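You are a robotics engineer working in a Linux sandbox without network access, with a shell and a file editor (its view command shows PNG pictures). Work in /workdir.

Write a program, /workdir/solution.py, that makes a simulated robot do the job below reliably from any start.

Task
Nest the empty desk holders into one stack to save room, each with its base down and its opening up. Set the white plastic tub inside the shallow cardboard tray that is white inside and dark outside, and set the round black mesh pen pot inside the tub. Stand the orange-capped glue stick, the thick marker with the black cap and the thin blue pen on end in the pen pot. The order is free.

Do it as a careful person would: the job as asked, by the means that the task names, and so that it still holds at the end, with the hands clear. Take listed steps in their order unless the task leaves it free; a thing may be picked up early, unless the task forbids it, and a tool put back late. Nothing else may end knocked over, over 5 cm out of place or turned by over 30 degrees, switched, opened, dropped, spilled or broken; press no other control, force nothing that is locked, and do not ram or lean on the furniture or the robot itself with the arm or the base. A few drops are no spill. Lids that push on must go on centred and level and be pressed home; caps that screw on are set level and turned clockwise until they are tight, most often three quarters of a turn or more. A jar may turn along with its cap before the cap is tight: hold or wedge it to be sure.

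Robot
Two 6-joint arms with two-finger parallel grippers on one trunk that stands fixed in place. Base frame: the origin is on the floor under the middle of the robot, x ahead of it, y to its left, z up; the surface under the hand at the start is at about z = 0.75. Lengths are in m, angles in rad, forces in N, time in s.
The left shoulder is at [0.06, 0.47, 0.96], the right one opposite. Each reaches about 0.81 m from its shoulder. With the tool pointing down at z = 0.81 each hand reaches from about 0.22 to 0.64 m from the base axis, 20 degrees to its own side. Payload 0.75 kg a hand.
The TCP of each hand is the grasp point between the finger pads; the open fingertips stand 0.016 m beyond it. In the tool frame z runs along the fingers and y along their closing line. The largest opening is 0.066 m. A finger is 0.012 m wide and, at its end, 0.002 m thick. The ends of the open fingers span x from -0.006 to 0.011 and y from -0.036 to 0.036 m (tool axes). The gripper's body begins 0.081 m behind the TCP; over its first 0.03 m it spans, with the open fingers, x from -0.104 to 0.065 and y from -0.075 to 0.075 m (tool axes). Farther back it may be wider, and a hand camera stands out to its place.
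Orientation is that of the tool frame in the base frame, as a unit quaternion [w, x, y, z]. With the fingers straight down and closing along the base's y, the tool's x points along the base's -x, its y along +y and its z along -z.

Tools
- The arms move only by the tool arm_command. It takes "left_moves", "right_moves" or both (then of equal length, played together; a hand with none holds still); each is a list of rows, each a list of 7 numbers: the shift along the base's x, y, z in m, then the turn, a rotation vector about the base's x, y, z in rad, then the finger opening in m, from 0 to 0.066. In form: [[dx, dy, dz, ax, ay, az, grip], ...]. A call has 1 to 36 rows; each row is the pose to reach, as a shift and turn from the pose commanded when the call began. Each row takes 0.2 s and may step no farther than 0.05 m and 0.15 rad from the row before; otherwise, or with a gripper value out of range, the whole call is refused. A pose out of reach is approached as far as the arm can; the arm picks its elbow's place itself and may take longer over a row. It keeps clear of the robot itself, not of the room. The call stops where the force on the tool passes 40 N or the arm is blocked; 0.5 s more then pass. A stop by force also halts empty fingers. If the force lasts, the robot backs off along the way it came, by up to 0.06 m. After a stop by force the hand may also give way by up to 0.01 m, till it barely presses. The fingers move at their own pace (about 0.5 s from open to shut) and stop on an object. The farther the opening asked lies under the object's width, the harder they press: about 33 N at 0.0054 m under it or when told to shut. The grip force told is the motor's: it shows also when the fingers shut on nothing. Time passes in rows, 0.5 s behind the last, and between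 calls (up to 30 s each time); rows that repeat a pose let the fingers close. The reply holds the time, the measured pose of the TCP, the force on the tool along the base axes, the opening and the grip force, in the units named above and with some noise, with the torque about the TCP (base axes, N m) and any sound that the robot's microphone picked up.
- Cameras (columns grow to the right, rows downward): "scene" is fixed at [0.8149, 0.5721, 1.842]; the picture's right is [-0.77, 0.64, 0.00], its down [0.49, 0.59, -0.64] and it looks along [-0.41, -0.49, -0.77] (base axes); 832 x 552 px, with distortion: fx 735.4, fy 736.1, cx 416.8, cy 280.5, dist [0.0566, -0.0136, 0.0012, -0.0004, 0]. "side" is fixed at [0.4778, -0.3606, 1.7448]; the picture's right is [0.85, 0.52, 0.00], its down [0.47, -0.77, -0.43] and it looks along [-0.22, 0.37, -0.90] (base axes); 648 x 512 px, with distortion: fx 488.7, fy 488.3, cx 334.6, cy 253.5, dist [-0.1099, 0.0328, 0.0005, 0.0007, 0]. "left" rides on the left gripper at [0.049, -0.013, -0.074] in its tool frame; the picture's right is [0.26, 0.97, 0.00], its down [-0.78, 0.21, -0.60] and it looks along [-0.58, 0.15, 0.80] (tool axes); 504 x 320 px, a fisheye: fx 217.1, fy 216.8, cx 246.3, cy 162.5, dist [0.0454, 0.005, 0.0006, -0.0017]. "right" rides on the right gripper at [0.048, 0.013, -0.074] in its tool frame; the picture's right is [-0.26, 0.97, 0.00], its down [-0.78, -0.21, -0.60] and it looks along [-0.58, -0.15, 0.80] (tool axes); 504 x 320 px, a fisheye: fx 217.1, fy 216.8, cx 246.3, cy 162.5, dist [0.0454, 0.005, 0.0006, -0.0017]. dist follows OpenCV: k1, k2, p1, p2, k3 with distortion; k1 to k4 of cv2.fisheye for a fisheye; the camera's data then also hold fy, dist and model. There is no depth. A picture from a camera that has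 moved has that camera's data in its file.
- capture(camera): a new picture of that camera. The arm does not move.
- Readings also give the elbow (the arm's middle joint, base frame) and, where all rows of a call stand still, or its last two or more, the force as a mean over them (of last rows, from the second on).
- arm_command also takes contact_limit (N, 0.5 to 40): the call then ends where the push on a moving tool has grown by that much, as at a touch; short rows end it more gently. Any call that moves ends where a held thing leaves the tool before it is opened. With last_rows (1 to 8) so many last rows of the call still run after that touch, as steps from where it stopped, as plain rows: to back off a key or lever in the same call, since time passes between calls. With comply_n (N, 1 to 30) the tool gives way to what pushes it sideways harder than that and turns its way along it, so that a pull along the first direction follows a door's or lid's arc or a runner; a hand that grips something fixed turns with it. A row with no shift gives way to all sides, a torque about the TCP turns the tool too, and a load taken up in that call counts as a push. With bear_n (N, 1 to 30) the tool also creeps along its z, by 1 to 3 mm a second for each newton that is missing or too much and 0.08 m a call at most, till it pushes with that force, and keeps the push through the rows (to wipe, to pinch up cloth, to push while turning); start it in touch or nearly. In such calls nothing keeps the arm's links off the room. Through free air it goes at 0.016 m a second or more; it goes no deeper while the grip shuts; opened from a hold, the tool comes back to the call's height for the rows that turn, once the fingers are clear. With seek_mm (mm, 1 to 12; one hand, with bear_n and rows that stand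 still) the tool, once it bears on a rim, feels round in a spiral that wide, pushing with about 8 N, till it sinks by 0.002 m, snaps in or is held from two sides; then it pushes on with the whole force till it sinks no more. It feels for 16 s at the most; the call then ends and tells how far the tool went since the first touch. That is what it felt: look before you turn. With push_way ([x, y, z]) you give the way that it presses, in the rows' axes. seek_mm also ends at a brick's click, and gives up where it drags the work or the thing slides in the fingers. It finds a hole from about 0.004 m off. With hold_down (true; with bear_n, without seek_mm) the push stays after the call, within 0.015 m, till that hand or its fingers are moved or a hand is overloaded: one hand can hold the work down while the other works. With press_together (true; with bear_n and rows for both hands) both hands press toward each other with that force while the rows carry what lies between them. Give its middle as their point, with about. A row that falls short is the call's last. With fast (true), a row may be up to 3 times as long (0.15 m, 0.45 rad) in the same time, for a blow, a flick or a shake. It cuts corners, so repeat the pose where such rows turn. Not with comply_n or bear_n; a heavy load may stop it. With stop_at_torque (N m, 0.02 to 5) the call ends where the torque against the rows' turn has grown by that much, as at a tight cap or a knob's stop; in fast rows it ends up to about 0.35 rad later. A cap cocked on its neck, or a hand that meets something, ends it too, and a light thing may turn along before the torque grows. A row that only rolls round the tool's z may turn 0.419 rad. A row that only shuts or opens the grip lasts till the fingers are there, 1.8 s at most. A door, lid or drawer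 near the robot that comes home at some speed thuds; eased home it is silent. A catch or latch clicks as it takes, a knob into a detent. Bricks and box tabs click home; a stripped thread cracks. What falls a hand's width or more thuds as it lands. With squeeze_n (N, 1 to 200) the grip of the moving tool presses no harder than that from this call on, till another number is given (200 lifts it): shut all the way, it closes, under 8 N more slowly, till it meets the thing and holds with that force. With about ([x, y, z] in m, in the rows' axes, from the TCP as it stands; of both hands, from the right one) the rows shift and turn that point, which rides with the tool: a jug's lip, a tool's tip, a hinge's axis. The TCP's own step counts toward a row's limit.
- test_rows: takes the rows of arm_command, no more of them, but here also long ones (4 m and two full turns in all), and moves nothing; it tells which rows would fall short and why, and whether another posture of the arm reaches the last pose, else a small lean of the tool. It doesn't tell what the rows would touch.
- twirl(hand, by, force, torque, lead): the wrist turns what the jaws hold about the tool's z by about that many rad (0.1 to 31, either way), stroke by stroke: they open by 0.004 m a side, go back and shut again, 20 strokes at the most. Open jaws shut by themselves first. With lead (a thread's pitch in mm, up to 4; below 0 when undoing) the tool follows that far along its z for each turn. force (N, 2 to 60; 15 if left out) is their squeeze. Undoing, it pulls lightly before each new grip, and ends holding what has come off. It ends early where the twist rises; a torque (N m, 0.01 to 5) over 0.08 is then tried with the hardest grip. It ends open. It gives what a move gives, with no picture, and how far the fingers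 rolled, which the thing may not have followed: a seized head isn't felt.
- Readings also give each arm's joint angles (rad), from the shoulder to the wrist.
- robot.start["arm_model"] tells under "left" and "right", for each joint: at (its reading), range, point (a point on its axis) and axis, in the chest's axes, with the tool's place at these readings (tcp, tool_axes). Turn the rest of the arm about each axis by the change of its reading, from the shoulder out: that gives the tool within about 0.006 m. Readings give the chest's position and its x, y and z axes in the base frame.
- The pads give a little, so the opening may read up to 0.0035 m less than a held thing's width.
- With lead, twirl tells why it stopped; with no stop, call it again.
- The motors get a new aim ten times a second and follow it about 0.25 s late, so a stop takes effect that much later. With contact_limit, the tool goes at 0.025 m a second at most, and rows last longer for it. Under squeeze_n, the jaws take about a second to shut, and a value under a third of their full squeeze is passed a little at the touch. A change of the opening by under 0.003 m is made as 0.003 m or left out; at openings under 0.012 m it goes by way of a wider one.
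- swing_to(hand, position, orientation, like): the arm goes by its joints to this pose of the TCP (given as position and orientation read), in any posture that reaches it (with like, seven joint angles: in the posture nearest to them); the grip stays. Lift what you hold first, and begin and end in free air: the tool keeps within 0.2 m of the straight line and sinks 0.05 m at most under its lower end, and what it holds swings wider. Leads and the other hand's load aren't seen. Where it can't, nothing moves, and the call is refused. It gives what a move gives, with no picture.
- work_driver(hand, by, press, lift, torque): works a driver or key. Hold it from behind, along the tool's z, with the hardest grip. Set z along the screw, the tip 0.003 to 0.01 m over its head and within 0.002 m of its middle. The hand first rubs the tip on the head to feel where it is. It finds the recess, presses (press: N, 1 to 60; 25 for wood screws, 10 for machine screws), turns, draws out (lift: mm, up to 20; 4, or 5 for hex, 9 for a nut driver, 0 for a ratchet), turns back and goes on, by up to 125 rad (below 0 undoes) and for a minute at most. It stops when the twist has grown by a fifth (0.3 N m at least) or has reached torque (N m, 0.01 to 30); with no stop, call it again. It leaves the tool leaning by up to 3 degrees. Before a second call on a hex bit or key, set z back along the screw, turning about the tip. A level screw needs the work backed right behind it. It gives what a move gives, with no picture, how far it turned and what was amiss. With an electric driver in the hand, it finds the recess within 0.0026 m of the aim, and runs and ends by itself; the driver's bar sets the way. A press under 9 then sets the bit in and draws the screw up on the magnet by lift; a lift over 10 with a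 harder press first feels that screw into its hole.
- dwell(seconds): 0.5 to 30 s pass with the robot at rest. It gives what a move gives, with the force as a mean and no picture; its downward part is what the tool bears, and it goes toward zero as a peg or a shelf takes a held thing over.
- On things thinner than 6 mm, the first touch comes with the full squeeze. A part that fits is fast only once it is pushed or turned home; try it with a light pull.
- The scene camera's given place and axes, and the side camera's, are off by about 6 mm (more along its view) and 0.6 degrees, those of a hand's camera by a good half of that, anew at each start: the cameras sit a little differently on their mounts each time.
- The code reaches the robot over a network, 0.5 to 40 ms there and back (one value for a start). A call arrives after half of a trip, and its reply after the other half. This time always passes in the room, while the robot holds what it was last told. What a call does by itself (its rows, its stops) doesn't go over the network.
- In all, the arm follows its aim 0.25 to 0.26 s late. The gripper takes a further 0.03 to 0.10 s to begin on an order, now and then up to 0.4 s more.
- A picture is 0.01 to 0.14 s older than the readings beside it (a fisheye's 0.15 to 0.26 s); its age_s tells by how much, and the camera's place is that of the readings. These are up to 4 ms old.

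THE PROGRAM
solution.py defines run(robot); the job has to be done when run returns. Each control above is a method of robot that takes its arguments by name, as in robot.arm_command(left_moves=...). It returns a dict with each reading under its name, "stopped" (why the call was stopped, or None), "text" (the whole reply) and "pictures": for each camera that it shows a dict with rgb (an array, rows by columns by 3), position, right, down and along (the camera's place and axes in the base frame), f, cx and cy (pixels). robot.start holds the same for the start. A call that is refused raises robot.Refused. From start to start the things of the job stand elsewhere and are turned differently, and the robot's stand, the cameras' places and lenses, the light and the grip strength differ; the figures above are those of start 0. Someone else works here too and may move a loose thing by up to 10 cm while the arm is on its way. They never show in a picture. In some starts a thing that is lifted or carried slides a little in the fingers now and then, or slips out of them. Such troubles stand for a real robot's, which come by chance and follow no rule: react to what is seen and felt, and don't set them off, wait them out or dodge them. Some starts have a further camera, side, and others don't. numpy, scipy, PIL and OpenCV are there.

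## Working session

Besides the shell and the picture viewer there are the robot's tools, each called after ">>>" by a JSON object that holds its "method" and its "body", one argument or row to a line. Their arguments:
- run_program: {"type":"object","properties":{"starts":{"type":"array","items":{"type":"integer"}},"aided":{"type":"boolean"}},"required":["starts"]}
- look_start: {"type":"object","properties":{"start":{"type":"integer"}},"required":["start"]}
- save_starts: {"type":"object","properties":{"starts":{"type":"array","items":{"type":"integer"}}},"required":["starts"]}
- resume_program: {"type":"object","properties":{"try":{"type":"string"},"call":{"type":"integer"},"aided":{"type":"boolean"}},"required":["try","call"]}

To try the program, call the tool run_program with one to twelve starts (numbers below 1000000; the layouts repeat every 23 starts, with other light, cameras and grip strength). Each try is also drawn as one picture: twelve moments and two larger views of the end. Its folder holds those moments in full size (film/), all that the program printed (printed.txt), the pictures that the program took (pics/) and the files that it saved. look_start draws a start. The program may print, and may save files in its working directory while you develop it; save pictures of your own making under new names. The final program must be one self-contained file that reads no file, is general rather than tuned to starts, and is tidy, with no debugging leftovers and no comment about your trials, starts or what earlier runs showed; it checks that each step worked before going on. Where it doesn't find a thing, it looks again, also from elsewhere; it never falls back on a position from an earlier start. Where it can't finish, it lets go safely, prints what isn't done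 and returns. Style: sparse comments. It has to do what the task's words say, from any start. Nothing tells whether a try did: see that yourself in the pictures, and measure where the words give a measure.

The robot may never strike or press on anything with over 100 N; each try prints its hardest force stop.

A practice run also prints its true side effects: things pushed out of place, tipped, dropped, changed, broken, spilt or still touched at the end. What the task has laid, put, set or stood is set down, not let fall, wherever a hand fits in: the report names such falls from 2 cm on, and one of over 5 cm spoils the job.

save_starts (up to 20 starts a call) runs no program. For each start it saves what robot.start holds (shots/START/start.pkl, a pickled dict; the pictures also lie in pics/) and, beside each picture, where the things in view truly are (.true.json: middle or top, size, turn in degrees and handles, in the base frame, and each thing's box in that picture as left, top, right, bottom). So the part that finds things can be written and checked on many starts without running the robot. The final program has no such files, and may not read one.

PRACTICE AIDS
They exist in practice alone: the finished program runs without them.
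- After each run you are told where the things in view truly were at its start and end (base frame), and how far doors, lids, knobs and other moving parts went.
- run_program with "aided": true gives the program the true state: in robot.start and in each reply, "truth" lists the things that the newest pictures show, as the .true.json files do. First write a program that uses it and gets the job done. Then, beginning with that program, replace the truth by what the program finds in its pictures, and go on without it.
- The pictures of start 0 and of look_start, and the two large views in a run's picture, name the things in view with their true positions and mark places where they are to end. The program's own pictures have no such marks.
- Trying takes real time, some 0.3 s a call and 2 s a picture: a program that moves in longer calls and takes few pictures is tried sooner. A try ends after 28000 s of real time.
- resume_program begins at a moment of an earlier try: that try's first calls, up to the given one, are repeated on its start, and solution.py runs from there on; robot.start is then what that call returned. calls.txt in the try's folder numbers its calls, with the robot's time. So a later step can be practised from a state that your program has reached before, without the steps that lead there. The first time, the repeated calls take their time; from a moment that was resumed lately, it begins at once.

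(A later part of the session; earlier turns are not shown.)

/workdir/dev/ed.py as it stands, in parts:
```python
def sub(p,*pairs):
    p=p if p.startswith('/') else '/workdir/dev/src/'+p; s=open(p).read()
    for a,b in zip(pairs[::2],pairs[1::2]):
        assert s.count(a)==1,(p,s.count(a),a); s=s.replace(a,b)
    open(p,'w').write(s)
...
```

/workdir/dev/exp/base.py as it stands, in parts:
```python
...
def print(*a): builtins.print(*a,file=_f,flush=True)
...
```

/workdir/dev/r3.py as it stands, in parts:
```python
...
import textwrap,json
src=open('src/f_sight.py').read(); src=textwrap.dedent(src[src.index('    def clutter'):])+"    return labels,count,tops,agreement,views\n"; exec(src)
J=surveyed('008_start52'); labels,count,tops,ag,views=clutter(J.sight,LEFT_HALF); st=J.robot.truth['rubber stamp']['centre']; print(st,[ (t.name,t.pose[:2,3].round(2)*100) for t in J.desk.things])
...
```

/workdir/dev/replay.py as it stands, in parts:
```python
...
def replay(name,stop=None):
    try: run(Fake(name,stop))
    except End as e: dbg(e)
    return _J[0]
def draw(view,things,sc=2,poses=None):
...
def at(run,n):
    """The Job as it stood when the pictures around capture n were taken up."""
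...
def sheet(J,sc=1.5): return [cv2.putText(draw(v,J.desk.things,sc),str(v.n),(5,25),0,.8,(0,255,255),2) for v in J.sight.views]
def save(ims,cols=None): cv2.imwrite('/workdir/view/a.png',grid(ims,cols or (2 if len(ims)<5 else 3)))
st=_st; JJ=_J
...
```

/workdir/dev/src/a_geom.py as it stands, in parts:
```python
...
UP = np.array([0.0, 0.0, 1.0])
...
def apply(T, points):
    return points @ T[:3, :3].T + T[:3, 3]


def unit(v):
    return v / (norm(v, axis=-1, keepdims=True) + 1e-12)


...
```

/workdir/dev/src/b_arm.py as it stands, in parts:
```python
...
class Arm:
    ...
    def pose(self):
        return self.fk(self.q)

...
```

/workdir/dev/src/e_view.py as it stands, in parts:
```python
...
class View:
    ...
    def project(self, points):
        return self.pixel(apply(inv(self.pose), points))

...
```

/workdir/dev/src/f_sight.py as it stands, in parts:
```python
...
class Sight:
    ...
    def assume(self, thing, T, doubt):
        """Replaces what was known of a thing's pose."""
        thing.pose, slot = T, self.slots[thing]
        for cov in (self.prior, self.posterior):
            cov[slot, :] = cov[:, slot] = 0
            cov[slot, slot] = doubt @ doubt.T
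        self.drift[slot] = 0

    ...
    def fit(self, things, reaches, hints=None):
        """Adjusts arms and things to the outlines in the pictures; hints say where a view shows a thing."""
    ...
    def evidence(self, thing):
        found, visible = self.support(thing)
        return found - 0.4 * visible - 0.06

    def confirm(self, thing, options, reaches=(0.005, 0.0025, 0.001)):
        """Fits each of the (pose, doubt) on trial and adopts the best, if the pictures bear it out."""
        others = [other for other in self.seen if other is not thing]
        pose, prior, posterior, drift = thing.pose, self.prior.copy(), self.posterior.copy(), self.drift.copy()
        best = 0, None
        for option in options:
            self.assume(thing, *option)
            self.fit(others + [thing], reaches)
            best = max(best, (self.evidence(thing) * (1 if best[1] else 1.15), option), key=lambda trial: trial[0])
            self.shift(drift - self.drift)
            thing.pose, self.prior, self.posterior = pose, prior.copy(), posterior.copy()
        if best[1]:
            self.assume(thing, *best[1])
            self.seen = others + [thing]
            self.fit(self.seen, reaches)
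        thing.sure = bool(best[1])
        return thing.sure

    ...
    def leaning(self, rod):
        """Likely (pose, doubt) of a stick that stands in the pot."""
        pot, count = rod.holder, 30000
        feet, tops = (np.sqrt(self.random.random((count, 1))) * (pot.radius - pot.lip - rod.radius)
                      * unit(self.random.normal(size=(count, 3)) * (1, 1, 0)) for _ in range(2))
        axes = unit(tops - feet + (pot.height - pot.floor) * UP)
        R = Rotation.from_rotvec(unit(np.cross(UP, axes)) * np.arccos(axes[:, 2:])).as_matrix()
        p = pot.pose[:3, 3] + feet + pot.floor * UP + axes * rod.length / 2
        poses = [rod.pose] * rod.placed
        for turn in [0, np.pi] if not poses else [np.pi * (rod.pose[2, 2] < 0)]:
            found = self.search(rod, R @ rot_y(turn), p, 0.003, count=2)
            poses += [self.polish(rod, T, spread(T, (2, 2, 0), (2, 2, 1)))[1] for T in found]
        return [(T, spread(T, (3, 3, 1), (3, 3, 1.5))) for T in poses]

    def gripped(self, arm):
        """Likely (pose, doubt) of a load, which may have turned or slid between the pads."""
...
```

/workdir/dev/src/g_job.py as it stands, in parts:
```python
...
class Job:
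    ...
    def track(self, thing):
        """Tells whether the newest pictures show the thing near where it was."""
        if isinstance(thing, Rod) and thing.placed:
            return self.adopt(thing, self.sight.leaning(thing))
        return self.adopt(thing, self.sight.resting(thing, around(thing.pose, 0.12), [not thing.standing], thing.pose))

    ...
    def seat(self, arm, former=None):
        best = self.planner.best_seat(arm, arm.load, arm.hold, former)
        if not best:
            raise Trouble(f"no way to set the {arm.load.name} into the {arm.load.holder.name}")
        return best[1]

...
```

```bash
cd /workdir/dev; cat src/g_job.py; cat exp/dbg_tail.py; cat build.sh
```

```text
WHOLE_DESK = ((0.18, -0.6), (0.74, 0.6))
LEFT_HALF = ((0.18, -0.1), (0.74, 0.58))
RIGHT_HALF = ((0.18, -0.6), (0.72, 0.05))
# x and y of the spot looked at, heading, slant, distance, spin
SURVEY = {
    "right": [(0.32, -0.25, 0, 0, 0.42, 0), (0.52, -0.22, 0, 22, 0.44, 0), (0.42, -0.28, 0, 5, 0.42, 80),
              (0.43, -0.05, 80, 25, 0.44, 0), (0.45, -0.15, 40, 30, 0.42, -80)],
    "left": [(0.25, 0.24, 0, 0, 0.38, 0), (0.4, 0.26, 0, 10, 0.4, 0), (0.54, 0.24, 0, 25, 0.38, 0),
             (0.44, 0.36, 0, 8, 0.36, 80), (0.42, 0.14, -40, 15, 0.36, -50), (0.42, -0.08, -80, 35, 0.46, 0),
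             (0.52, 0.14, -30, 30, 0.38, 150), (0.45, 0.36, 90, 25, 0.34, 0), (0.3, 0.24, 180, 22, 0.32, 180)]}
ATTEMPTS = 6


def around(T, reach):
    return T[:2, 3] - reach, T[:2, 3] + reach


class Job:
    def __init__(self, robot):
        self.robot, self.desk = robot, Desk()
        self.arms = left, right = Arm(robot, "left"), Arm(robot, "right")
        left.other, right.other = right, left
        self.planner, self.sight = Planner(self.desk, self.arms), Sight(self.desk, self.arms)

    def drive(self, arm, path, step):
        if path is None:
            raise Trouble(f"no free way for the {arm.name} arm")
        stopped = arm.follow(path, step)
        for hand in self.arms:
            if hand.load and hand.width < hand.load.thinnest:
                lost, hand.load = hand.load, None
                lost.pose, lost.sure = self.desk.settled(lost, lost.pose), False
                self.withdraw(hand)
                raise Trouble(f"the {lost.name} slipped out of the fingers")
        if stopped:
            raise Trouble(f"the {arm.name} arm was stopped")

    def go(self, arm, T):
        self.drive(arm, self.planner.route(arm, T), 0.02 if arm.load else 0.028)

    def slide(self, arm, T, step=0.012):
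        self.drive(arm, arm.line(arm.pose, T), step)

    def advance(self, arm, T, stride):
        """Goes straight toward T, stride by stride; tells whether something held the hand back."""
        start = arm.pose
        count = int(distance(start, T) / stride) + 1
        for goal in (blend(start, T, (k + 1) / count) for k in range(count)):
            self.slide(arm, goal, stride / 3)
            if (arm.pose - goal)[2, 3] > 0.006:
                arm.relax()
                return True
        return False

    def withdraw(self, arm):
        T = arm.pose
        ways = (arm.line(T, shifted(T, length * way)) for length in (0.07, 0.05, 0.03)
                for way in ((backed(T, 1) - T)[:3, 3], -T[:3, 2]))
        self.drive(arm, next(filter(None, ways), None), 0.012)

    def park(self, arm):
        T = frame(tool(0), (0.3, 0.52 * arm.side, 1.08))
        if distance(arm.pose, T) > 0.03:
            self.go(arm, T)

    def picture(self, arm):
        return View(self.robot.capture(camera=arm.name)["pictures"][arm.name], arm)

    def scan(self, spin=0):
        """Pictures the whole desk from both hands."""
        views = []
        self.park(self.arms[0])
        for arm in self.arms[::-1]:
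            arm.opening = OPEN
            for x, y, heading, slant, away, turn in SURVEY[arm.name]:
                T = arm.eye_on(np.array([x, y, TABLE]), rad(heading), rad(slant), away, rad(turn + spin))
                if arm.ik(T) is not None:
                    self.go(arm, T)
                    views.append(self.picture(arm))
            self.park(arm)
        self.sight.begin(views)

    def look_round(self, point):
        """Pictures a place from several sides with a free hand."""
        spot, views = np.array([*point[:2], TABLE + 0.04]), []
        arm = min(self.arms, key=lambda hand: (bool(hand.load), norm(spot - hand.shoulder)))
        if not arm.other.load:
            self.park(arm.other)
        arm.opening = OPEN

        def dislike(way):
            nearness = [max(1 - norm(way - unit(spot - view.pose[:3, 3])) / 0.6, 0) for view in views]
            return 6 * sum(nearness) - 3 * way[2] ** 2 + self.sight.random.random()

        for _ in range(4):
            T = self.planner.vantage(arm, spot, 0.33, dislike, [arm.other.q])
            if T is not None:
                self.go(arm, T)
            views.append(self.picture(arm))
        self.sight.begin(views)

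    def survey(self):
        desk = self.desk
        for spin in (0, -25):
            self.scan(spin)
            self.sight.anchor({desk.tray: ((0.25, -0.4), (0.7, 0.4)), desk.tub: RIGHT_HALF})
            if desk.tray.sure and desk.tub.sure:
                break
            desk.tray.pose = desk.tub.pose = None
            self.sight = Sight(desk, self.arms)
        else:
            raise Trouble("the tray and the tub weren't found")
        for thing in (*desk.rods, desk.pot):
            self.sight.confirm(thing, self.sight.resting(thing, LEFT_HALF, [thing in desk.rods[1:]]))
        self.sight.clutter(LEFT_HALF)

    def adopt(self, thing, options):
        """Moves a thing, with what it holds, to the option that the pictures bear out, if there is one."""
        old, inside = thing.pose, self.desk.contents(thing)
        if self.sight.confirm(thing, options) and inside and norm((thing.pose - old)[:2, 3]) > 0.012:
            for content in inside:
                content.pose = shifted(content.pose, (thing.pose - old)[:3, 3] * (1, 1, 0))
        return thing.sure

    def track(self, thing):
        """Tells whether the newest pictures show the thing near where it was."""
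        if isinstance(thing, Rod) and thing.placed:
            return self.adopt(thing, self.sight.leaning(thing))
        return self.adopt(thing, self.sight.resting(thing, around(thing.pose, 0.12), [not thing.standing], thing.pose))

    def seek(self, thing, area):
        """Tells whether the newest pictures show the thing in an area, in any posture."""
        desk = self.desk
        postures = [False] * (thing not in desk.rods[1:]) + [True] * thing.round
        options = self.sight.resting(thing, area, postures)
        if isinstance(thing, Rod) and desk.pot.pose is not None and (not desk.pot.placed or self.track(desk.pot)):
            options += self.sight.leaning(thing)
        return self.adopt(thing, options)

    def find(self, thing):
        if thing.pose is not None:
            self.look_round(thing.pose[:3, 3])
            if self.seek(thing, around(thing.pose, 0.2)):
                return
        if not any(arm.load for arm in self.arms):
            self.scan(self.sight.random.uniform(-30, 30))
            if self.seek(thing, WHOLE_DESK):
                return
        raise Trouble(f"the {thing.name} wasn't found")

    def choose_grasp(self, thing):
        """The arm, TCP pose and opening; the farther arm helps out where the nearer one has no good grasp."""
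        near, options = self.planner.nearest_arm(thing.pose[:3, 3]), []
        for arm in (near, near.other):
            grasp = None if options and options[0][0] < 4 else self.planner.best_grasp(arm, thing)
            if grasp:
                options.append((grasp[0] + (arm is not near), arm, *grasp[2:]))
        if not options:
            raise Trouble(f"the {thing.name} is out of reach")
        return min(options, key=lambda option: option[0])[1:]

    def approach(self, thing):
        """Brings an open hand just above the thing, looking twice on the way; gives the arm and its grasp."""
        for _ in range(4):
            arm, T, arm.opening = self.choose_grasp(thing)
            if ball_gap(arm.other.balls(arm.other.q), arm.balls(arm.ik(backed(T, 0.06)))) < 0.08:
                self.park(arm.other)
            for height, move in ((0.06, self.go), (0.038, self.slide)):
                move(arm, backed(T, height))
                self.sight.begin([self.picture(arm)])
                if not self.track(thing):
                    self.withdraw(arm)
                    raise Trouble(f"the {thing.name} isn't where it was")
                grasp = self.planner.best_grasp(arm, thing, T)
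                if not grasp or distance(T, grasp[2]) > 0.02:
                    self.withdraw(arm)
                    break
                T = grasp[2]
            else:
                return arm, T
        raise Trouble(f"the {thing.name} wasn't seen steadily")

    def fetch(self, thing):
        arm, T = self.approach(thing)
        opening = arm.opening
        self.slide(arm, backed(T, 0.03), 0.006)
        blocked = self.advance(arm, backed(T, 0.0 if thing.standing else 0.008), 0.016)
        if not blocked and not thing.standing:
            self.advance(arm, backed(T, -0.02), 0.007)
        if not blocked:
            arm.grip(0)
        if blocked or not thing.thinnest < arm.width < thing.thinnest + 0.012:
            thing.sure = False
            arm.grip(opening)
            self.withdraw(arm)
            raise Trouble(f"the fingers missed the {thing.name}")
        arm.load, arm.hold, arm.source = thing, thing.centred(inv(arm.pose) @ thing.pose), arm.pose
        self.slide(arm, self.planner.lift(arm))
        return arm

    def watch(self, arm, seat):
        """Brings the other hand's camera to where it sees the load above its holder, from the side."""
        thing = arm.load
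        busy = [arm.q, arm.ik(seat), arm.ik(shifted(seat, self.planner.rise(thing) * UP))]
        target = (seat @ arm.hold)[:3, 3] * (1, 1, 0) + (0.9 if isinstance(thing, Rod) else 0.86) * UP
        T = self.planner.vantage(arm.other, target, 0.36 if thing is self.desk.tub else 0.26,
                                 lambda way: 3 - 3 * abs(way @ seat[:3, 1]) + 4 * abs(way[2] + 0.65), busy)
        arm.other.opening = OPEN
        if T is not None and distance(T, arm.other.pose) > 0.03:
            self.go(arm.other, T)

    def inspect(self, arm):
        """Measures with both cameras where the holder is and how the load sits in the fingers."""
        thing = arm.load
        self.sight.begin([self.picture(hand) for hand in self.arms])
        self.track(thing.holder)
        if self.sight.confirm(thing, self.sight.gripped(arm)):
            arm.hold = inv(arm.pose) @ thing.pose

    def seat(self, arm, former=None):
        best = self.planner.best_seat(arm, arm.load, arm.hold, former)
        if not best:
            raise Trouble(f"no way to set the {arm.load.name} into the {arm.load.holder.name}")
        return best[1]

    def line_up(self, arm):
        """Brings the load just above its holder, looking twice on the way; gives the TCP pose at its seat."""
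        thing, T = arm.load, self.seat(arm)
        for _ in range(4):
            self.watch(arm, T)
            for drop, move in ((0, self.go), (0.016, self.slide)):
                move(arm, shifted(T, (self.planner.rise(thing) - drop) * UP))
                self.inspect(arm)
                if not thing.holder.sure:
                    raise Trouble(f"the {thing.holder.name} isn't where it was")
                aimed, T = T, self.seat(arm, T)
                if distance(aimed, T) > 0.02:
                    break
            else:
                return T
        raise Trouble(f"the {thing.name} wasn't lined up")

    def deliver(self, arm):
        thing, T = arm.load, self.line_up(arm)
        above = shifted(T, (self.planner.rise(thing) - 0.018) * UP)
        self.slide(arm, above, 0.006)
        touched = self.advance(arm, shifted(T, 0.008 * UP), 0.02) or self.advance(arm, shifted(T, -0.024 * UP), 0.007)
        self.inspect(arm)
        if not (touched and thing.placed):
            self.slide(arm, above)
            raise Trouble(f"the {thing.name} didn't come to rest in the {thing.holder.name}")
        self.let_go(arm)
        self.sight.begin([self.picture(hand) for hand in self.arms])
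        self.track(thing.holder)
        self.track(thing)

    def let_go(self, arm):
        thing, arm.load = arm.load, None
        arm.grip(self.planner.release(thing))
        self.withdraw(arm)

    def put_back(self, arm):
        self.go(arm, shifted(arm.source, 0.04 * UP))
        self.advance(arm, shifted(arm.source, -0.015 * UP), 0.01)
        arm.load.sure = False
        self.let_go(arm)

    def place(self, thing):
        """Works on one thing until it is seen in its holder."""
        for attempt in range(ATTEMPTS):
            try:
                arm = next((arm for arm in self.arms if arm.load is thing), None)
                if arm and attempt % 3 == 2:
                    arm = self.put_back(arm)
                for each in [thing.holder] + [thing] * (not arm):
                    if not each.sure:
                        self.find(each)
                if arm or not thing.placed:
                    self.deliver(arm or self.fetch(thing))
                if thing.sure and thing.placed:
                    return
            except Trouble as trouble:
                print(f"Trying again: {trouble}.")

    def review(self):
        """Looks at the stack from several sides and follows up every thing in it."""
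        self.look_round((self.desk.pot if self.desk.pot.placed else self.desk.tub).pose[:3, 3])
        for thing in self.desk.things:
            if thing is self.desk.tray or thing.placed:
                self.track(thing)

    def unfinished(self):
        return [thing for thing in self.desk.things[1:] if not (thing.sure and thing.placed)]

    def run(self):
        try:
            self.survey()
            for _ in range(2):
                for thing in self.unfinished():
                    self.place(thing)
                    for arm in self.arms:
                        if arm.load:
                            self.put_back(arm)
                self.review()
                if not self.unfinished():
                    break
            for arm in self.arms:
                self.park(arm)
        except Trouble as trouble:
            print(f"Stopping: {trouble}.")
        for thing in self.unfinished():
            print(f"Not done: the {thing.name} isn't seen in the {thing.holder.name}.")


def run(robot):
    Job(robot).run()


# ---------------- development wrapper ----------------
import pickle, time, traceback, functools, os
_f = open(os.environ.get('DBG', 'dbg.txt'), 'w'); _depth = [0]; _J = [None]
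np.set_printoptions(precision=1, suppress=True, linewidth=200)
NAMES = ['cardboard tray', 'white tub', 'pen pot', 'glue stick', 'marker pen', 'pen']
def dbg(*a): print(f'{_J[0].robot.n:3d}' + ' ' * _depth[0], *a, file=_f, flush=True)
class Rec:
    def __init__(s, robot):
        s.r = robot; s.start = robot.start; s.Refused = robot.Refused; s.all = [('start', {}, robot.start)]; s.last = dict(robot.start); s.truth = {}; s.n = 0; s.upd(robot.start)
    def upd(s, r):
        for t in r.get('truth', []) or []:
            if 'top' not in t: s.truth[t['name']] = dict(t, n=s.n)
    def __getattr__(s, name):
        def call(**kw):
            r = getattr(s.r, name)(**kw); s.last.update(r); s.n += 1; s.all.append((name, kw, dict(s.last, pictures=r.get('pictures', {}), truth=r.get('truth')))); s.upd(r)
            if r.get('stopped') and ('contact_limit' not in kw or 'left the' in r['stopped']): dbg('STOP', r['stopped'][:150])
            return r
        return call
    def save(s):
        if 'DBG' not in os.environ: pickle.dump(s.all, open('log.pkl', 'wb'))
def _mid(th, T): return apply(T, UP * th.height / 2) if isinstance(th, Bin) else T[:3, 3]
def _st(th):
    J = _J[0]
    if th.pose is None: return f'{th.name}: None'
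    t = J.robot.truth.get(NAMES[J.desk.things.index(th)]); f, v = J.sight.support(th); c = _mid(th, th.pose)
    s = f'{th.name} @{(c*1e3).round().astype(int)} lean {np.degrees(np.arccos(abs(th.pose[2,2]))):.0f} sup {f:.2f}/{v:.2f}'
    if t: s += f" err {((c-t['centre'])*1e3).round().astype(int)} tilt {t.get('tilt')}" + ('' if J.robot.n - t['n'] < 2 else f" (old {t['n']})")
    return s
def _desc(T): return f"{(T[:3,3]*1e3).round().astype(int)} h{np.degrees(bearing(T[:3,2])):.0f} t{np.degrees(np.arccos(-T[2,2])):.0f} {'camlow' if T[2,0]<0 else 'camhi'}"
def _wrap(cls, name, post=None, pre=None):
    if not hasattr(cls, name): return
    f = getattr(cls, name)
    def g(self, *a, **k):
        if pre: dbg(name, pre(self, *a, **k))
        _depth[0] += 1; t0 = time.time()
        try: r = f(self, *a, **k)
        except Trouble as e:
            if not getattr(e, 'told', 0): dbg('TROUBLE', name, e); e.told = 1
            raise
        finally: _depth[0] -= 1
        if post: dbg(name, post(self, r, *a, **k), f'({time.time()-t0:.0f}s)' if time.time() - t0 > 2.5 and cls is not Job else '')
        return r
    setattr(cls, name, g)
def _mv(J, r, arm, T, *a, **k): return f"{arm.name[0]} {_desc(T)} e{((arm.pose-T)[:3,3]*1e3).round().astype(int)} {np.degrees(norm(turn_between(T,arm.pose))):.1f}d w{arm.width*1e3:.1f}" + (' TOUCH' if r else '') + (f' lag{_lag}' if r is not None else '')
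_wrap(Job, 'go', _mv); _wrap(Job, 'advance', _mv)
_sl = Job.slide; _wrap(Job, 'slide', _mv); _sv = Job.slide; _adv = Job.advance; _lag = []
def _quiet(J, arm, T, *a): _sl(J, arm, T, *a); _lag.append(round((arm.pose - T)[2, 3] * 1e3))
def _advance(J, arm, T, stride):
    Job.slide = _quiet; _lag.clear()
    try: return _adv(J, arm, T, stride)
    finally: Job.slide = _sv
Job.advance = _advance
_wrap(Job, 'survey', lambda J, r, *a: '\n      '.join([''] + [_st(t) for t in J.desk.things] + [f"clutter {(J.desk.clutter*1e3).round().astype(int).tolist()} stamp {J.robot.truth.get('rubber stamp',{}).get('centre')}"]))
_wrap(Job, 'track', lambda J, r, th, *a, **k: f'{r} {_st(th)}')
_wrap(Job, 'find', lambda J, r, th, *a, **k: _st(th), lambda J, th, *a, **k: th.name)
_wrap(Job, 'fetch', None, lambda J, th: f'=== {th.name}')
_wrap(Job, 'review', None, lambda J: '===')
_wrap(Job, 'seek', lambda J, r, th, *a, **k: f'{r} {_st(th)}')
_wrap(Job, 'inspect', lambda J, r, arm, *a, **k: f'{arm.load.sure} {_st(arm.load)} hold {(_mid(arm.load,arm.hold)*1e3).round().astype(int)} {arm.hold[:3,2].round(2).tolist()}')
_wrap(Job, 'place'); _wrap(Job, 'deliver')
_wrap(Planner, 'best_grasp', lambda P, r, *a, **k: r and f'{r[0]:.1f} {_desc(r[2])}')
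_snaps = []; _pic = Job.picture; _begin = Sight.begin
def _picture(J, arm):
    v = _pic(J, arm); v.n = J.robot.n; return v
def _snap(S, views):
    if views and hasattr(views[0], 'n'):
        th = S.desk.things
        _snaps.append(dict(shots=[v.n for v in views], post=S.posterior.copy(), things=[(t.pose, t.sure) for t in th], clutter=S.desk.clutter,
                           arms=[(a.offset, a.mount, a.load and th.index(a.load), a.hold, a.opening) for a in S.arms]))
    _begin(S, views)
Job.picture = _picture; Sight.begin = _snap
def run(robot):
    robot = Rec(robot); _J[0] = Job(robot)
    try: _J[0].run()
    except Exception:
        print(traceback.format_exc()[-400:]); dbg(traceback.format_exc())
    finally:
        robot.save(); pickle.dump(_snaps, open(os.environ.get('SNAP', 'snaps.pkl'), 'wb'))
#!/bin/bash
# build.sh [final]
cd /workdir/dev
if [ "$1" = final ]; then cat src/*.py > ../solution.py; else cat src/*.py exp/dbg_tail.py > ../solution.py; fi
python3 -m py_compile ../solution.py && wc -l ../solution.py
```

```bash
cd /workdir/dev; cat ed.py; cat ev.py; cat replay.py; cat show.sh; ls ../runs | tail -8
```

```text
def sub(p,*pairs):
    p=p if p.startswith('/') else '/workdir/dev/src/'+p; s=open(p).read()
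    for a,b in zip(pairs[::2],pairs[1::2]):
        assert s.count(a)==1,(p,s.count(a),a); s=s.replace(a,b)
    open(p,'w').write(s)
def between(p,a,b,new):
    """replace from a up to (not including) b"""
    p=p if p.startswith('/') else '/workdir/dev/src/'+p; s=open(p).read(); assert s.count(a)==1,(s.count(a),a); i=s.index(a); j=s.index(b,i+1) if b else len(s)
    open(p,'w').write(s[:i]+new+s[j:])
"""ev.py RUNS.. : in-hand estimates against the truth, per option"""
from replay import *
def truth_of(J,th): return J.robot.truth[NAMES[J.desk.things.index(th)]]
mid=lambda th:apply(th.pose,UP*th.height/2) if isinstance(th,Bin) else th.pose[:3,3]
lean=lambda T:np.degrees(np.arccos(abs(T[2,2])))
only=os.environ.get('ONLY','')
for run in sys.argv[1:]:
    for s in logs(run)[1]:
        if len(s['shots'])!=2 or not any(a[2] for a in s['arms']): continue
        J=at(run,s['shots'][0]); arm=next(a for a in J.arms if a.load); th=arm.load; S=J.sight
        if only not in th.name: continue
        J.track(th.holder); g=mid(th.holder)-truth_of(J,th.holder)['centre']; t=truth_of(J,th); out=[]
        err=lambda:f"{norm((mid(th)-t['centre']-g))*1e3:.0f}mm/{lean(th.pose):.0f}d"
        e0=err(); ev=S.evidence
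        def evidence(x): v=ev(x); out.append(f'{err()}:{v:.2f}'); return v
        S.evidence=evidence; ok=S.confirm(th,S.gripped(arm))
        print(run[-2:],s['shots'][0],th.name[:5],'tilt',t.get('tilt'),'|',e0,'|',*out,'|',err(),'' if ok else 'NO',flush=True)
"""replay.py RUN : feeds the logged replies to the current source (commands are ignored)."""
import sys,os,pickle,glob
os.environ.setdefault('DBG','/tmp/replay.txt'); os.environ.setdefault('SNAP','/tmp/snaps.pkl')
for f in sorted(glob.glob('/workdir/dev/src/*.py'))+['/workdir/dev/exp/dbg_tail.py']: exec(compile(open(f).read(),f,'exec'))
from common import grid
class End(BaseException): pass
class Fake:
    class Refused(Exception): pass
    def __init__(s,run,stop=None): s.L=pickle.load(open(f'/workdir/runs/{run}/log.pkl','rb')); s.start=s.L[0][2]; s.k=0; s.stop=stop
    def __getattr__(s,name):
        def call(**kw):
            s.k+=1
            if s.k>=len(s.L) or s.stop and s.k>s.stop: raise End('end')
            n,k0,r=s.L[s.k]
            if n!=name or set(k0)!=set(kw) or kw.get('camera')!=k0.get('camera'): raise End(f'diverged at {s.k}')
            return r
        return call
def replay(name,stop=None):
    try: run(Fake(name,stop))
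    except End as e: dbg(e)
    return _J[0]
def draw(view,things,sc=2,poses=None):
    im=(255*(view.image[:,:,2::-1].clip(0,255)/255)**.75*(.55+.45*view.image[:,:,3:])).astype(np.uint8); im=cv2.resize(im,None,fx=sc,fy=sc,interpolation=cv2.INTER_CUBIC)
    for i,th in enumerate(things):
        T=th.pose if poses is None else poses[i]
        if T is None: continue
        P,n,size,uv,step=(a[0] for a in view.probe(th.edges,T[None,:3,:3],T[None,:3,3])); r=th.edges['radius'][:,None]/size*(th.edges['radius'][:,None]>.003)
        for u,v in (np.vstack([uv-step*r,uv+step*r])+.5)*sc-.5:
            if abs(u)<5000 and abs(v)<5000: cv2.circle(im,(int(round(u)),int(round(v))),1,(0,0,255),-1)
    return im
class Rb: n=0
@functools.lru_cache(2)
def logs(run): return [pickle.load(open(f'/workdir/runs/{run}/{f}.pkl','rb')) for f in('log','snaps')]
def at(run,n):
    """The Job as it stood when the pictures around capture n were taken up."""
    L,S=logs(run); s=next(s for s in S if max(s['shots'])>=n); rb=Rb(); rb.start=L[0][2]; rb.truth={}; rb.n=max(s['shots']); J=_J[0]=Job(rb); views=[]
    for k in range(rb.n+1):
        for t in L[k][2].get('truth') or []:
            if 'top' not in t: rb.truth[t['name']]=dict(t,n=k)
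    for a,(o,m,l,h,op) in zip(J.arms,s['arms']): a.offset,a.mount,a.hold,a.opening,a.load=o,m,h,op,l and J.desk.things[l]
    for k in s['shots']:
        for a in J.arms: a.note(L[k][2])
        c=L[k][1]['camera']; views.append(View(L[k][2]['pictures'][c],J.arms[c=='right'])); views[-1].n=k
    for t,(T,u) in zip(J.desk.things,s['things']): t.pose,t.sure=T,u
    J.desk.clutter=s['clutter']; J.sight.posterior=s['post'].copy(); _begin(J.sight,views); J.picture=lambda arm:next(v for v in views if v.arm is arm)
    return J
def sheet(J,sc=1.5): return [cv2.putText(draw(v,J.desk.things,sc),str(v.n),(5,25),0,.8,(0,255,255),2) for v in J.sight.views]
def save(ims,cols=None): cv2.imwrite('/workdir/view/a.png',grid(ims,cols or (2 if len(ims)<5 else 3)))
st=_st; JJ=_J
if __name__=='__main__':
    if len(sys.argv)==2: replay(sys.argv[1])
    else:
        ims=[]
        for n in sys.argv[2:]:
            J=at(sys.argv[1],int(n)); arm=next((a for a in J.arms if a.load),None)
            if arm and len(J.sight.views)==2: J.inspect(arm)
            ims+=sheet(J)
        save(ims)
#!/bin/bash
# show.sh RUN from to
f=/workdir/runs/$1/dbg.txt; [ "$1" = r ] && f=/tmp/replay.txt
awk -v a=$2 -v b=$3 '{ if ($0 ~ /^ ?[ 0-9][0-9]+ / && substr($0,1,3)+0>0) n=substr($0,1,3)+0; if (n>=a && n<=b) print }' $f | sed 's/  */ /g;s/\[ /[/g;s/cardboard //;s/white //;s/pen pot/pot/;s/ stick//;s/blue //;s/ $//' | cut -c1-${4:-170}
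010_start70
010_start71
010_start72
010_start73
011_start70
011_start71
011_start72
011_start73
```

```bash
cd /workdir/dev; for r in $(ls -d ../runs/011*); do echo $r; grep -i "marker" $r/dbg.txt | cut -c1-170; done
```

```text
../runs/011_start70
      marker @[569  48 759] lean 89 sup 6.83/7.24 err [ 3 -2  0] tilt 0
158  fetch === marker
161   track True marker @[575  50 758] lean 90 sup 0.89/1.00 err [ 9  0 -1] tilt 0 
163   track True marker @[575  51 758] lean 90 sup 0.87/1.00 err [ 9  1 -1] tilt 0 
177   inspect True marker @[299 207 957] lean 2 sup 0.79/0.82 err [ 1 -1  3] tilt 92 hold [-29   0  41] [-0.78, -0.01, 0.62] 
180   inspect True marker @[284 209 937] lean 1 sup 0.73/0.82 err [ 2 -1  2] tilt 90 hold [-29   0  41] [-0.78, -0.01, 0.63] 
192   inspect True marker @[289 208 819] lean 8 sup 0.30/0.41 err [ 5  2 -3] tilt 89 hold [-38   1  40] [-0.87, 0.01, 0.49] 
196   track True marker @[287 209 817] lean 11 sup 0.94/1.47 err [ 1  2 -5] tilt 90 
300  track True marker @[282 214 823] lean 10 sup 0.42/0.59 err [-2 12  2] tilt 90 
../runs/011_start71
      marker @[540 250 758] lean 89 sup 8.16/8.91 err [ 6  0 -1] tilt 0
198  fetch === marker
200   track True marker @[541 250 758] lean 90 sup 1.00/1.00 err [ 7  0 -1] tilt 0 
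202   track True marker @[541 250 758] lean 90 sup 0.93/1.00 err [ 7  0 -1] tilt 0 
217   inspect True marker @[395  22 950] lean 3 sup 0.69/0.89 err [ 6  1 -3] tilt 90 hold [-41  -1  36] [0.9, 0.02, -0.43] 
220   inspect True marker @[390  26 935] lean 0 sup 0.67/0.89 err [ 6  2 -4] tilt 92 hold [-41  -1  37] [0.9, 0.02, -0.44] 
233   inspect True marker @[391  24 824] lean 0 sup 0.27/0.33 err [ 5  2 -2] tilt 91 hold [-41  -2  35] [0.9, 0.03, -0.43] 
237   track True marker @[397  25 824] lean 15 sup 0.46/0.64 err [12  5 -2] tilt 90 
284  track True marker @[387  21 826] lean 4 sup 1.73/2.47 err [ 2 -1  0] tilt 90 
../runs/011_start72
      marker @[519 277 758] lean 90 sup 8.49/9.38 err [-5  3 -1] tilt 0
186  fetch === marker
188   track True marker @[518 278 758] lean 90 sup 0.95/1.00 err [-6  4 -1] tilt 0 
190   track True marker @[518 278 758] lean 90 sup 0.92/1.00 err [-6  4 -1] tilt 0 
203   inspect True marker @[380  26 953] lean 1 sup 0.61/0.71 err [-5  5 -3] tilt 89 hold [-51   0  30] [-0.94, 0.0, 0.35] 
206   inspect True marker @[379  23 939] lean 1 sup 0.53/0.71 err [-5  5 -4] tilt 91 hold [-52   0  30] [-0.93, 0.0, 0.36] 
219   inspect False marker @[379  24 823] lean 0 sup 0.05/0.29 err [-4  6 -3] tilt 90 hold [-52   0  30] [-0.93, 0.0, 0.36] 
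223   track True marker @[379  22 824] lean 1 sup 0.37/0.71 err [-5  4 -2] tilt 90 
282  track True marker @[380  20 826] lean 1 sup 1.35/2.49 err [-4  3  0] tilt 91 
330  track True marker @[381  19 827] lean 3 sup 1.36/2.73 err [-3  2  1] tilt 91 
../runs/011_start73
      marker @[583 165 759] lean 90 sup 6.69/7.52 err [-3 -4  0] tilt 0
127  fetch === marker
129   track True marker @[585 163 758] lean 90 sup 0.91/1.00 err [-1 -6 -1] tilt 0 
131   track True marker @[585 163 758] lean 90 sup 0.92/1.00 err [-1 -6 -1] tilt 0 
146   inspect True marker @[385   0 953] lean 1 sup 0.50/0.86 err [ 0 -3 -5] tilt 89 hold [-41  -1  36] [0.87, 0.01, -0.5] 
149   inspect True marker @[384   3 940] lean 0 sup 0.46/0.86 err [ 0 -4 -5] tilt 89 hold [-39  -1  36] [0.86, 0.01, -0.51] 
162   inspect True marker @[380  -4 826] lean 21 sup 0.31/0.45 err [ -5 -12   0] tilt 89 hold [-32   0  40] [0.63, 0.01, -0.77] 
166   track True marker @[378   5 826] lean 4 sup 0.66/0.82 err [-5 -3  0] tilt 89 
255  track True marker @[381   5 826] lean 1 sup 1.96/2.76 err [-2 -3  0] tilt 90 
```

```bash
cd /workdir/dev; cp -r src src_v2; cat > /tmp/e.py <<'EOF'
from ed import *
sub('f_sight.py',
'''    def confirm(self, thing, options, reaches=(0.005, 0.0025, 0.001)):
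        """Fits each of the (pose, doubt) on trial and adopts the best, if the pictures bear it out."""
        others = [other for other in self.seen if other is not thing]
''','''    def confirm(self, thing, options, handicap=0.0):
        """Fits each (pose, doubt) on trial and adopts the best, if the pictures bear it out; early ones are favoured."""
        others, reaches = [other for other in self.seen if other is not thing], (0.005, 0.0025, 0.001)
''',
'''        for option in options:
            self.assume(thing, *option)
            self.fit(others + [thing], reaches)
            best = max(best, (self.evidence(thing) * (1 if best[1] else 1.15), option), key=lambda trial: trial[0])
''','''        for rank, option in enumerate(options):
            self.assume(thing, *option)
            self.fit(others + [thing], reaches)
            merit = self.evidence(thing) * (1 if rank else 1.15) - rank * handicap
            best = max(best, (merit, option), key=lambda trial: trial[0])
''',
'''        feet, tops = (np.sqrt(self.random.random((count, 1))) * (pot.radius - pot.lip - rod.radius)
                      * unit(self.random.normal(size=(count, 3)) * (1, 1, 0)) for _ in range(2))
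''','''        feet, tops = (np.minimum(1.3 * np.sqrt(self.random.random((count, 1))), 1) * (pot.radius - pot.lip - rod.radius)
                      * unit(self.random.normal(size=(count, 3)) * (1, 1, 0)) for _ in range(2))
''')
sub('g_job.py',
'self.sight.confirm(thing, self.sight.gripped(arm))','self.sight.confirm(thing, self.sight.gripped(arm), handicap=0.08)',
'3 - 3 * abs(way @ seat[:3, 1])','6 - 6 * abs(way @ seat[:3, 1])',
'(arm.pose - goal)[2, 3] > 0.006','(arm.pose - goal)[2, 3] > 0.003 + 0.2 * stride')
EOF
python3 /tmp/e.py 2>&1 || PYTHONPATH=. python3 /tmp/e.py; ./show.sh 011_start72 255 335 150
```

```text
Traceback (most recent call last):
  File "/tmp/e.py", line 1, in <module>
    from ed import *
ModuleNotFoundError: No module named 'ed'
257 advance l [369 -14 864] h5 t55 camhi e[0 -3 21] 0.9d w7.8 TOUCH lag[3, 2, 7]
259 track True pot @[389 8 804] lean 0 sup 0.76/1.04 err [-2 4 0] tilt 0
259 inspect True pen @[383 -14 830] lean 2 sup 0.20/0.29 err [-3 8 0] tilt 90 hold [-37 -6 42] [0.81, 0.08, -0.58]
263 track True pot @[389 7 804] lean 0 sup 0.70/0.89 err [-2 3 0] tilt 0
263 track False pen @[383 -14 830] lean 2 sup 0.03/0.40 err [-12 -23 12] tilt 82
263 find pen
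265 go l [300 520 1080] h0 t0 camlow e[-1 -1 -2] 0.7d w18.8
266 go r [352 -81 1030] h55 t15 camlow e[1 1 2] 0.3d w65.7
268 go r [450 -129 1003] h115 t30 camlow e[1 0 0] 0.1d w65.7
270 go r [250 -15 1003] h-5 t30 camlow e[0 -1 -1] 0.4d w65.7
272 go r [250 -141 962] h40 t45 camlow e[0 0 -1] 0.6d w65.7
273 track True pot @[386 6 803] lean 1 sup 2.94/3.82 err [-5 2 -1] tilt 0
273 seek True pen @[390 15 825] lean 18 sup 1.15/2.71 err [-5 6 7] tilt 82
273 find pen @[390 15 825] lean 18 sup 1.15/2.71 err [-5 6 7] tilt 82
273 review ===
274 go r [300 -520 1080] h0 t0 camlow e[-1 1 -2] 0.7d w65.7
275 go l [339 63 1030] h-40 t15 camlow e[1 2 13] 1.3d w65.9
277 go l [454 122 1003] h-115 t30 camlow e[1 3 9] 1.3d w65.9
279 go l [203 3 962] h5 t45 camlow e[-3 -2 5] 0.5d w65.9
281 go l [336 183 962] h-70 t45 camlow e[-1 2 -5] 0.5d w65.9
282 track True tray @[446 7 773] lean 0 sup 1.73/1.73 err [-5 5 0] tilt 0
282 track True tub @[427 10 802] lean 0 sup 3.21/3.40 err [-4 5 0] tilt 0
282 track True pot @[387 9 803] lean 0 sup 2.62/3.69 err [-4 5 -1] tilt 0
282 track True glue @[404 1 809] lean 2 sup 2.04/2.72 err [-5 6 2] tilt 0
282 track True marker @[380 20 826] lean 1 sup 1.35/2.49 err [-4 3 0] tilt 91
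282 track False pen @[390 15 825] lean 18 sup 0.11/2.24 err [-5 6 7] tilt 82
282 find pen
283 go l [342 71 1030] h-39 t15 camlow e[1 -1 1] 0.5d w65.9
285 go l [456 131 1003] h-114 t30 camlow e[3 -1 3] 0.4d w65.9
287 go l [337 191 962] h-69 t45 camlow e[-4 0 1] 0.5d w65.9
289 go l [207 9 962] h6 t45 camlow e[1 3 -5] 0.8d w65.9
290 track True pot @[387 9 804] lean 0 sup 2.62/3.71 err [-4 5 0] tilt 0
290 seek False pen @[390 15 825] lean 18 sup 0.15/2.24 err [-5 6 7] tilt 82
291 go l [300 520 1080] h0 t0 camlow e[-2 -4 2] 0.9d w65.9
292 go r [354 -266 1089] h176 t10 camhi e[1 1 -1] 0.7d w65.7
294 go r [417 -236 1095] h4 t12 camlow e[0 0 -2] 0.9d w65.7
296 go r [381 -316 1086] h68 t11 camhi e[0 0 2] 0.9d w65.7
298 go r [425 -171 1090] h83 t15 camlow e[-1 0 1] 1.1d w65.7
300 go r [315 -223 1054] h20 t29 camhi e[4 0 -4] 0.5d w65.7
302 go r [300 -520 1080] h0 t0 camlow e[-3 2 0] 0.6d w65.7
303 go l [286 250 1049] h176 t10 camhi e[3 1 3] 0.5d w65.9
305 go l [380 270 1070] h88 t1 camhi e[-3 1 -3] 0.8d w65.9
307 go l [447 250 1036] h3 t15 camlow e[1 0 3] 0.6d w65.9
309 go l [417 326 1028] h55 t12 camhi e[2 -2 0] 0.6d w65.9
311 go l [398 203 1023] h-82 t11 camlow e[-1 1 0] 0.6d w65.9
313 go l [398 106 1081] h-78 t25 camlow e[0 0 -2] 0.5d w65.9
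315 go l [357 203 995] h-23 t39 camhi e[1 1 2] 0.4d w65.9
318 go l [440 284 1000] h93 t15 camlow e[-2 -3 -1] 0.9d w65.9
320 go l [423 250 958] h179 t32 camhi e[-1 -1 0] 0.5d w65.9
322 go l [300 520 1080] h0 t0 camlow e[2 -1 -1] 0.4d w65.9
322 track True pot @[387 9 803] lean 0 sup 4.73/6.70 err [-4 5 -1] tilt 0
322 seek True pen @[394 25 826] lean 17 sup 2.75/5.13 err [-1 16 8] tilt 82
322 find pen @[394 25 826] lean 17 sup 2.75/5.13 err [-1 16 8] tilt 82
322 review ===
323 go l [355 76 1030] h-55 t15 camlow e[-2 5 19] 1.9d w65.9
325 go l [454 124 1003] h-115 t30 camlow e[-3 0 13] 1.4d w65.9
327 go l [254 9 1003] h5 t30 camlow e[0 1 -2] 0.7d w65.9
329 go l [254 136 962] h-40 t45 camlow e[0 0 1] 0.6d w65.9
330 track True tray @[446 6 773] lean 0 sup 1.49/1.63 err [-5 4 0] tilt 0
330 track True tub @[427 10 802] lean 0 sup 3.33/3.54 err [-4 5 0] tilt 0
330 track True pot @[387 9 803] lean 1 sup 2.78/3.90 err [-4 5 -1] tilt 0
330 track True glue @[402 0 809] lean 3 sup 1.65/3.11 err [-7 5 2] tilt 0
330 track True marker @[381 19 827] lean 3 sup 1.36/2.73 err [-3 2 1] tilt 91
330 track False pen @[394 25 826] lean 17 sup 0.22/2.18 err [-1 16 8] tilt 82
331 go l [300 520 1080] h0 t0 camlow e[-1 -2 -4] 0.3d w65.9
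```

```bash
cd /workdir/dev; cat > /tmp/t.py <<'EOF'
import sys; sys.path.insert(0,'/workdir/dev')
from replay import *
ims=[]
for n in (262,266,275,283,323):
    J=at('011_start72',n); pen=J.desk.pen
    J.track(J.desk.pot); ok=J.track(pen); print(n,ok,st(pen))
    if n in(262,275): ims+=[im[60:440,130:620] for im in sheet(J)]
save(ims,3)
EOF
python3 /tmp/t.py
```

```text
262 False blue pen @[383 -14 830] lean 2 sup 0.03/0.40 err [-12 -23  12] tilt 82
266 True blue pen @[387  10 821] lean 25 sup 1.11/2.58 err [-8  1  3] tilt 82
275 False blue pen @[390  15 825] lean 18 sup 0.07/2.24 err [-5  6  7] tilt 82
283 False blue pen @[390  15 825] lean 18 sup 0.08/2.24 err [-5  6  7] tilt 82
323 False blue pen @[394  25 826] lean 17 sup 0.19/2.18 err [-1 16  8] tilt 82
```

View /workdir/view/a.png

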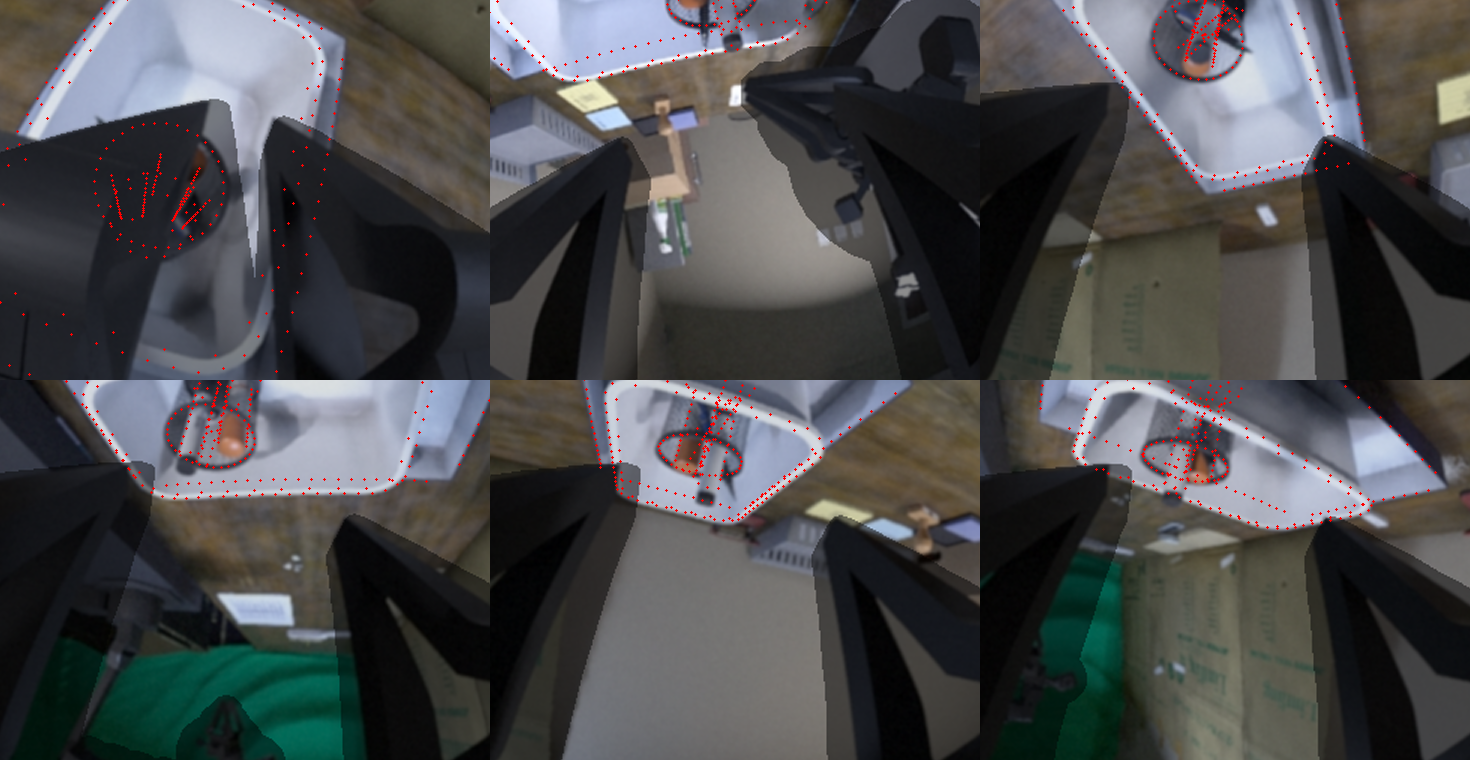

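```bash
cd /workdir/dev; cat >> replay.py <<'EOF'
EOF
python3 - <<'EOF'
s=open('/workdir/dev/replay.py').read()
s=s.replace("st=_st; JJ=_J","""def zoom(J,things,p=None,half=55,sc=3):
    out=[]; p=apply(J.desk.pot.pose,UP*.08) if p is None else p
    for v in J.sight.views:
        im=cv2.copyMakeBorder(draw(v,things,sc),400,400,400,400,0); u,w=np.int32(v.project(p).clip(0,[504,320])*sc+400); h=half*sc
        out.append(cv2.putText(im[w-h:w+h,u-h:u+h].copy(),str(v.n),(5,25),0,.8,(0,255,255),2))
    return out
st=_st; JJ=_J""")
open('/workdir/dev/replay.py','w').write(s)
EOF
cat > /tmp/t.py <<'EOF'
import sys; sys.path.insert(0,'/workdir/dev')
from replay import *
ims=[]
for n in (266,275):
    J=at('011_start72',n); pen=J.desk.pen
    J.track(J.desk.pot); ok=J.track(pen); print(n,ok,st(pen),pen.pose[:3,2])
    ims+=zoom(J,[pen])
save(ims,4)
EOF
python3 /tmp/t.py
```

```text
266 True blue pen @[387  10 821] lean 25 sup 1.11/2.58 err [-8  1  3] tilt 82 [-0.2383 -0.357   0.9032]
275 False blue pen @[390  15 825] lean 18 sup 0.07/2.24 err [-5  6  7] tilt 82 [-0.1838 -0.256   0.949 ]
```

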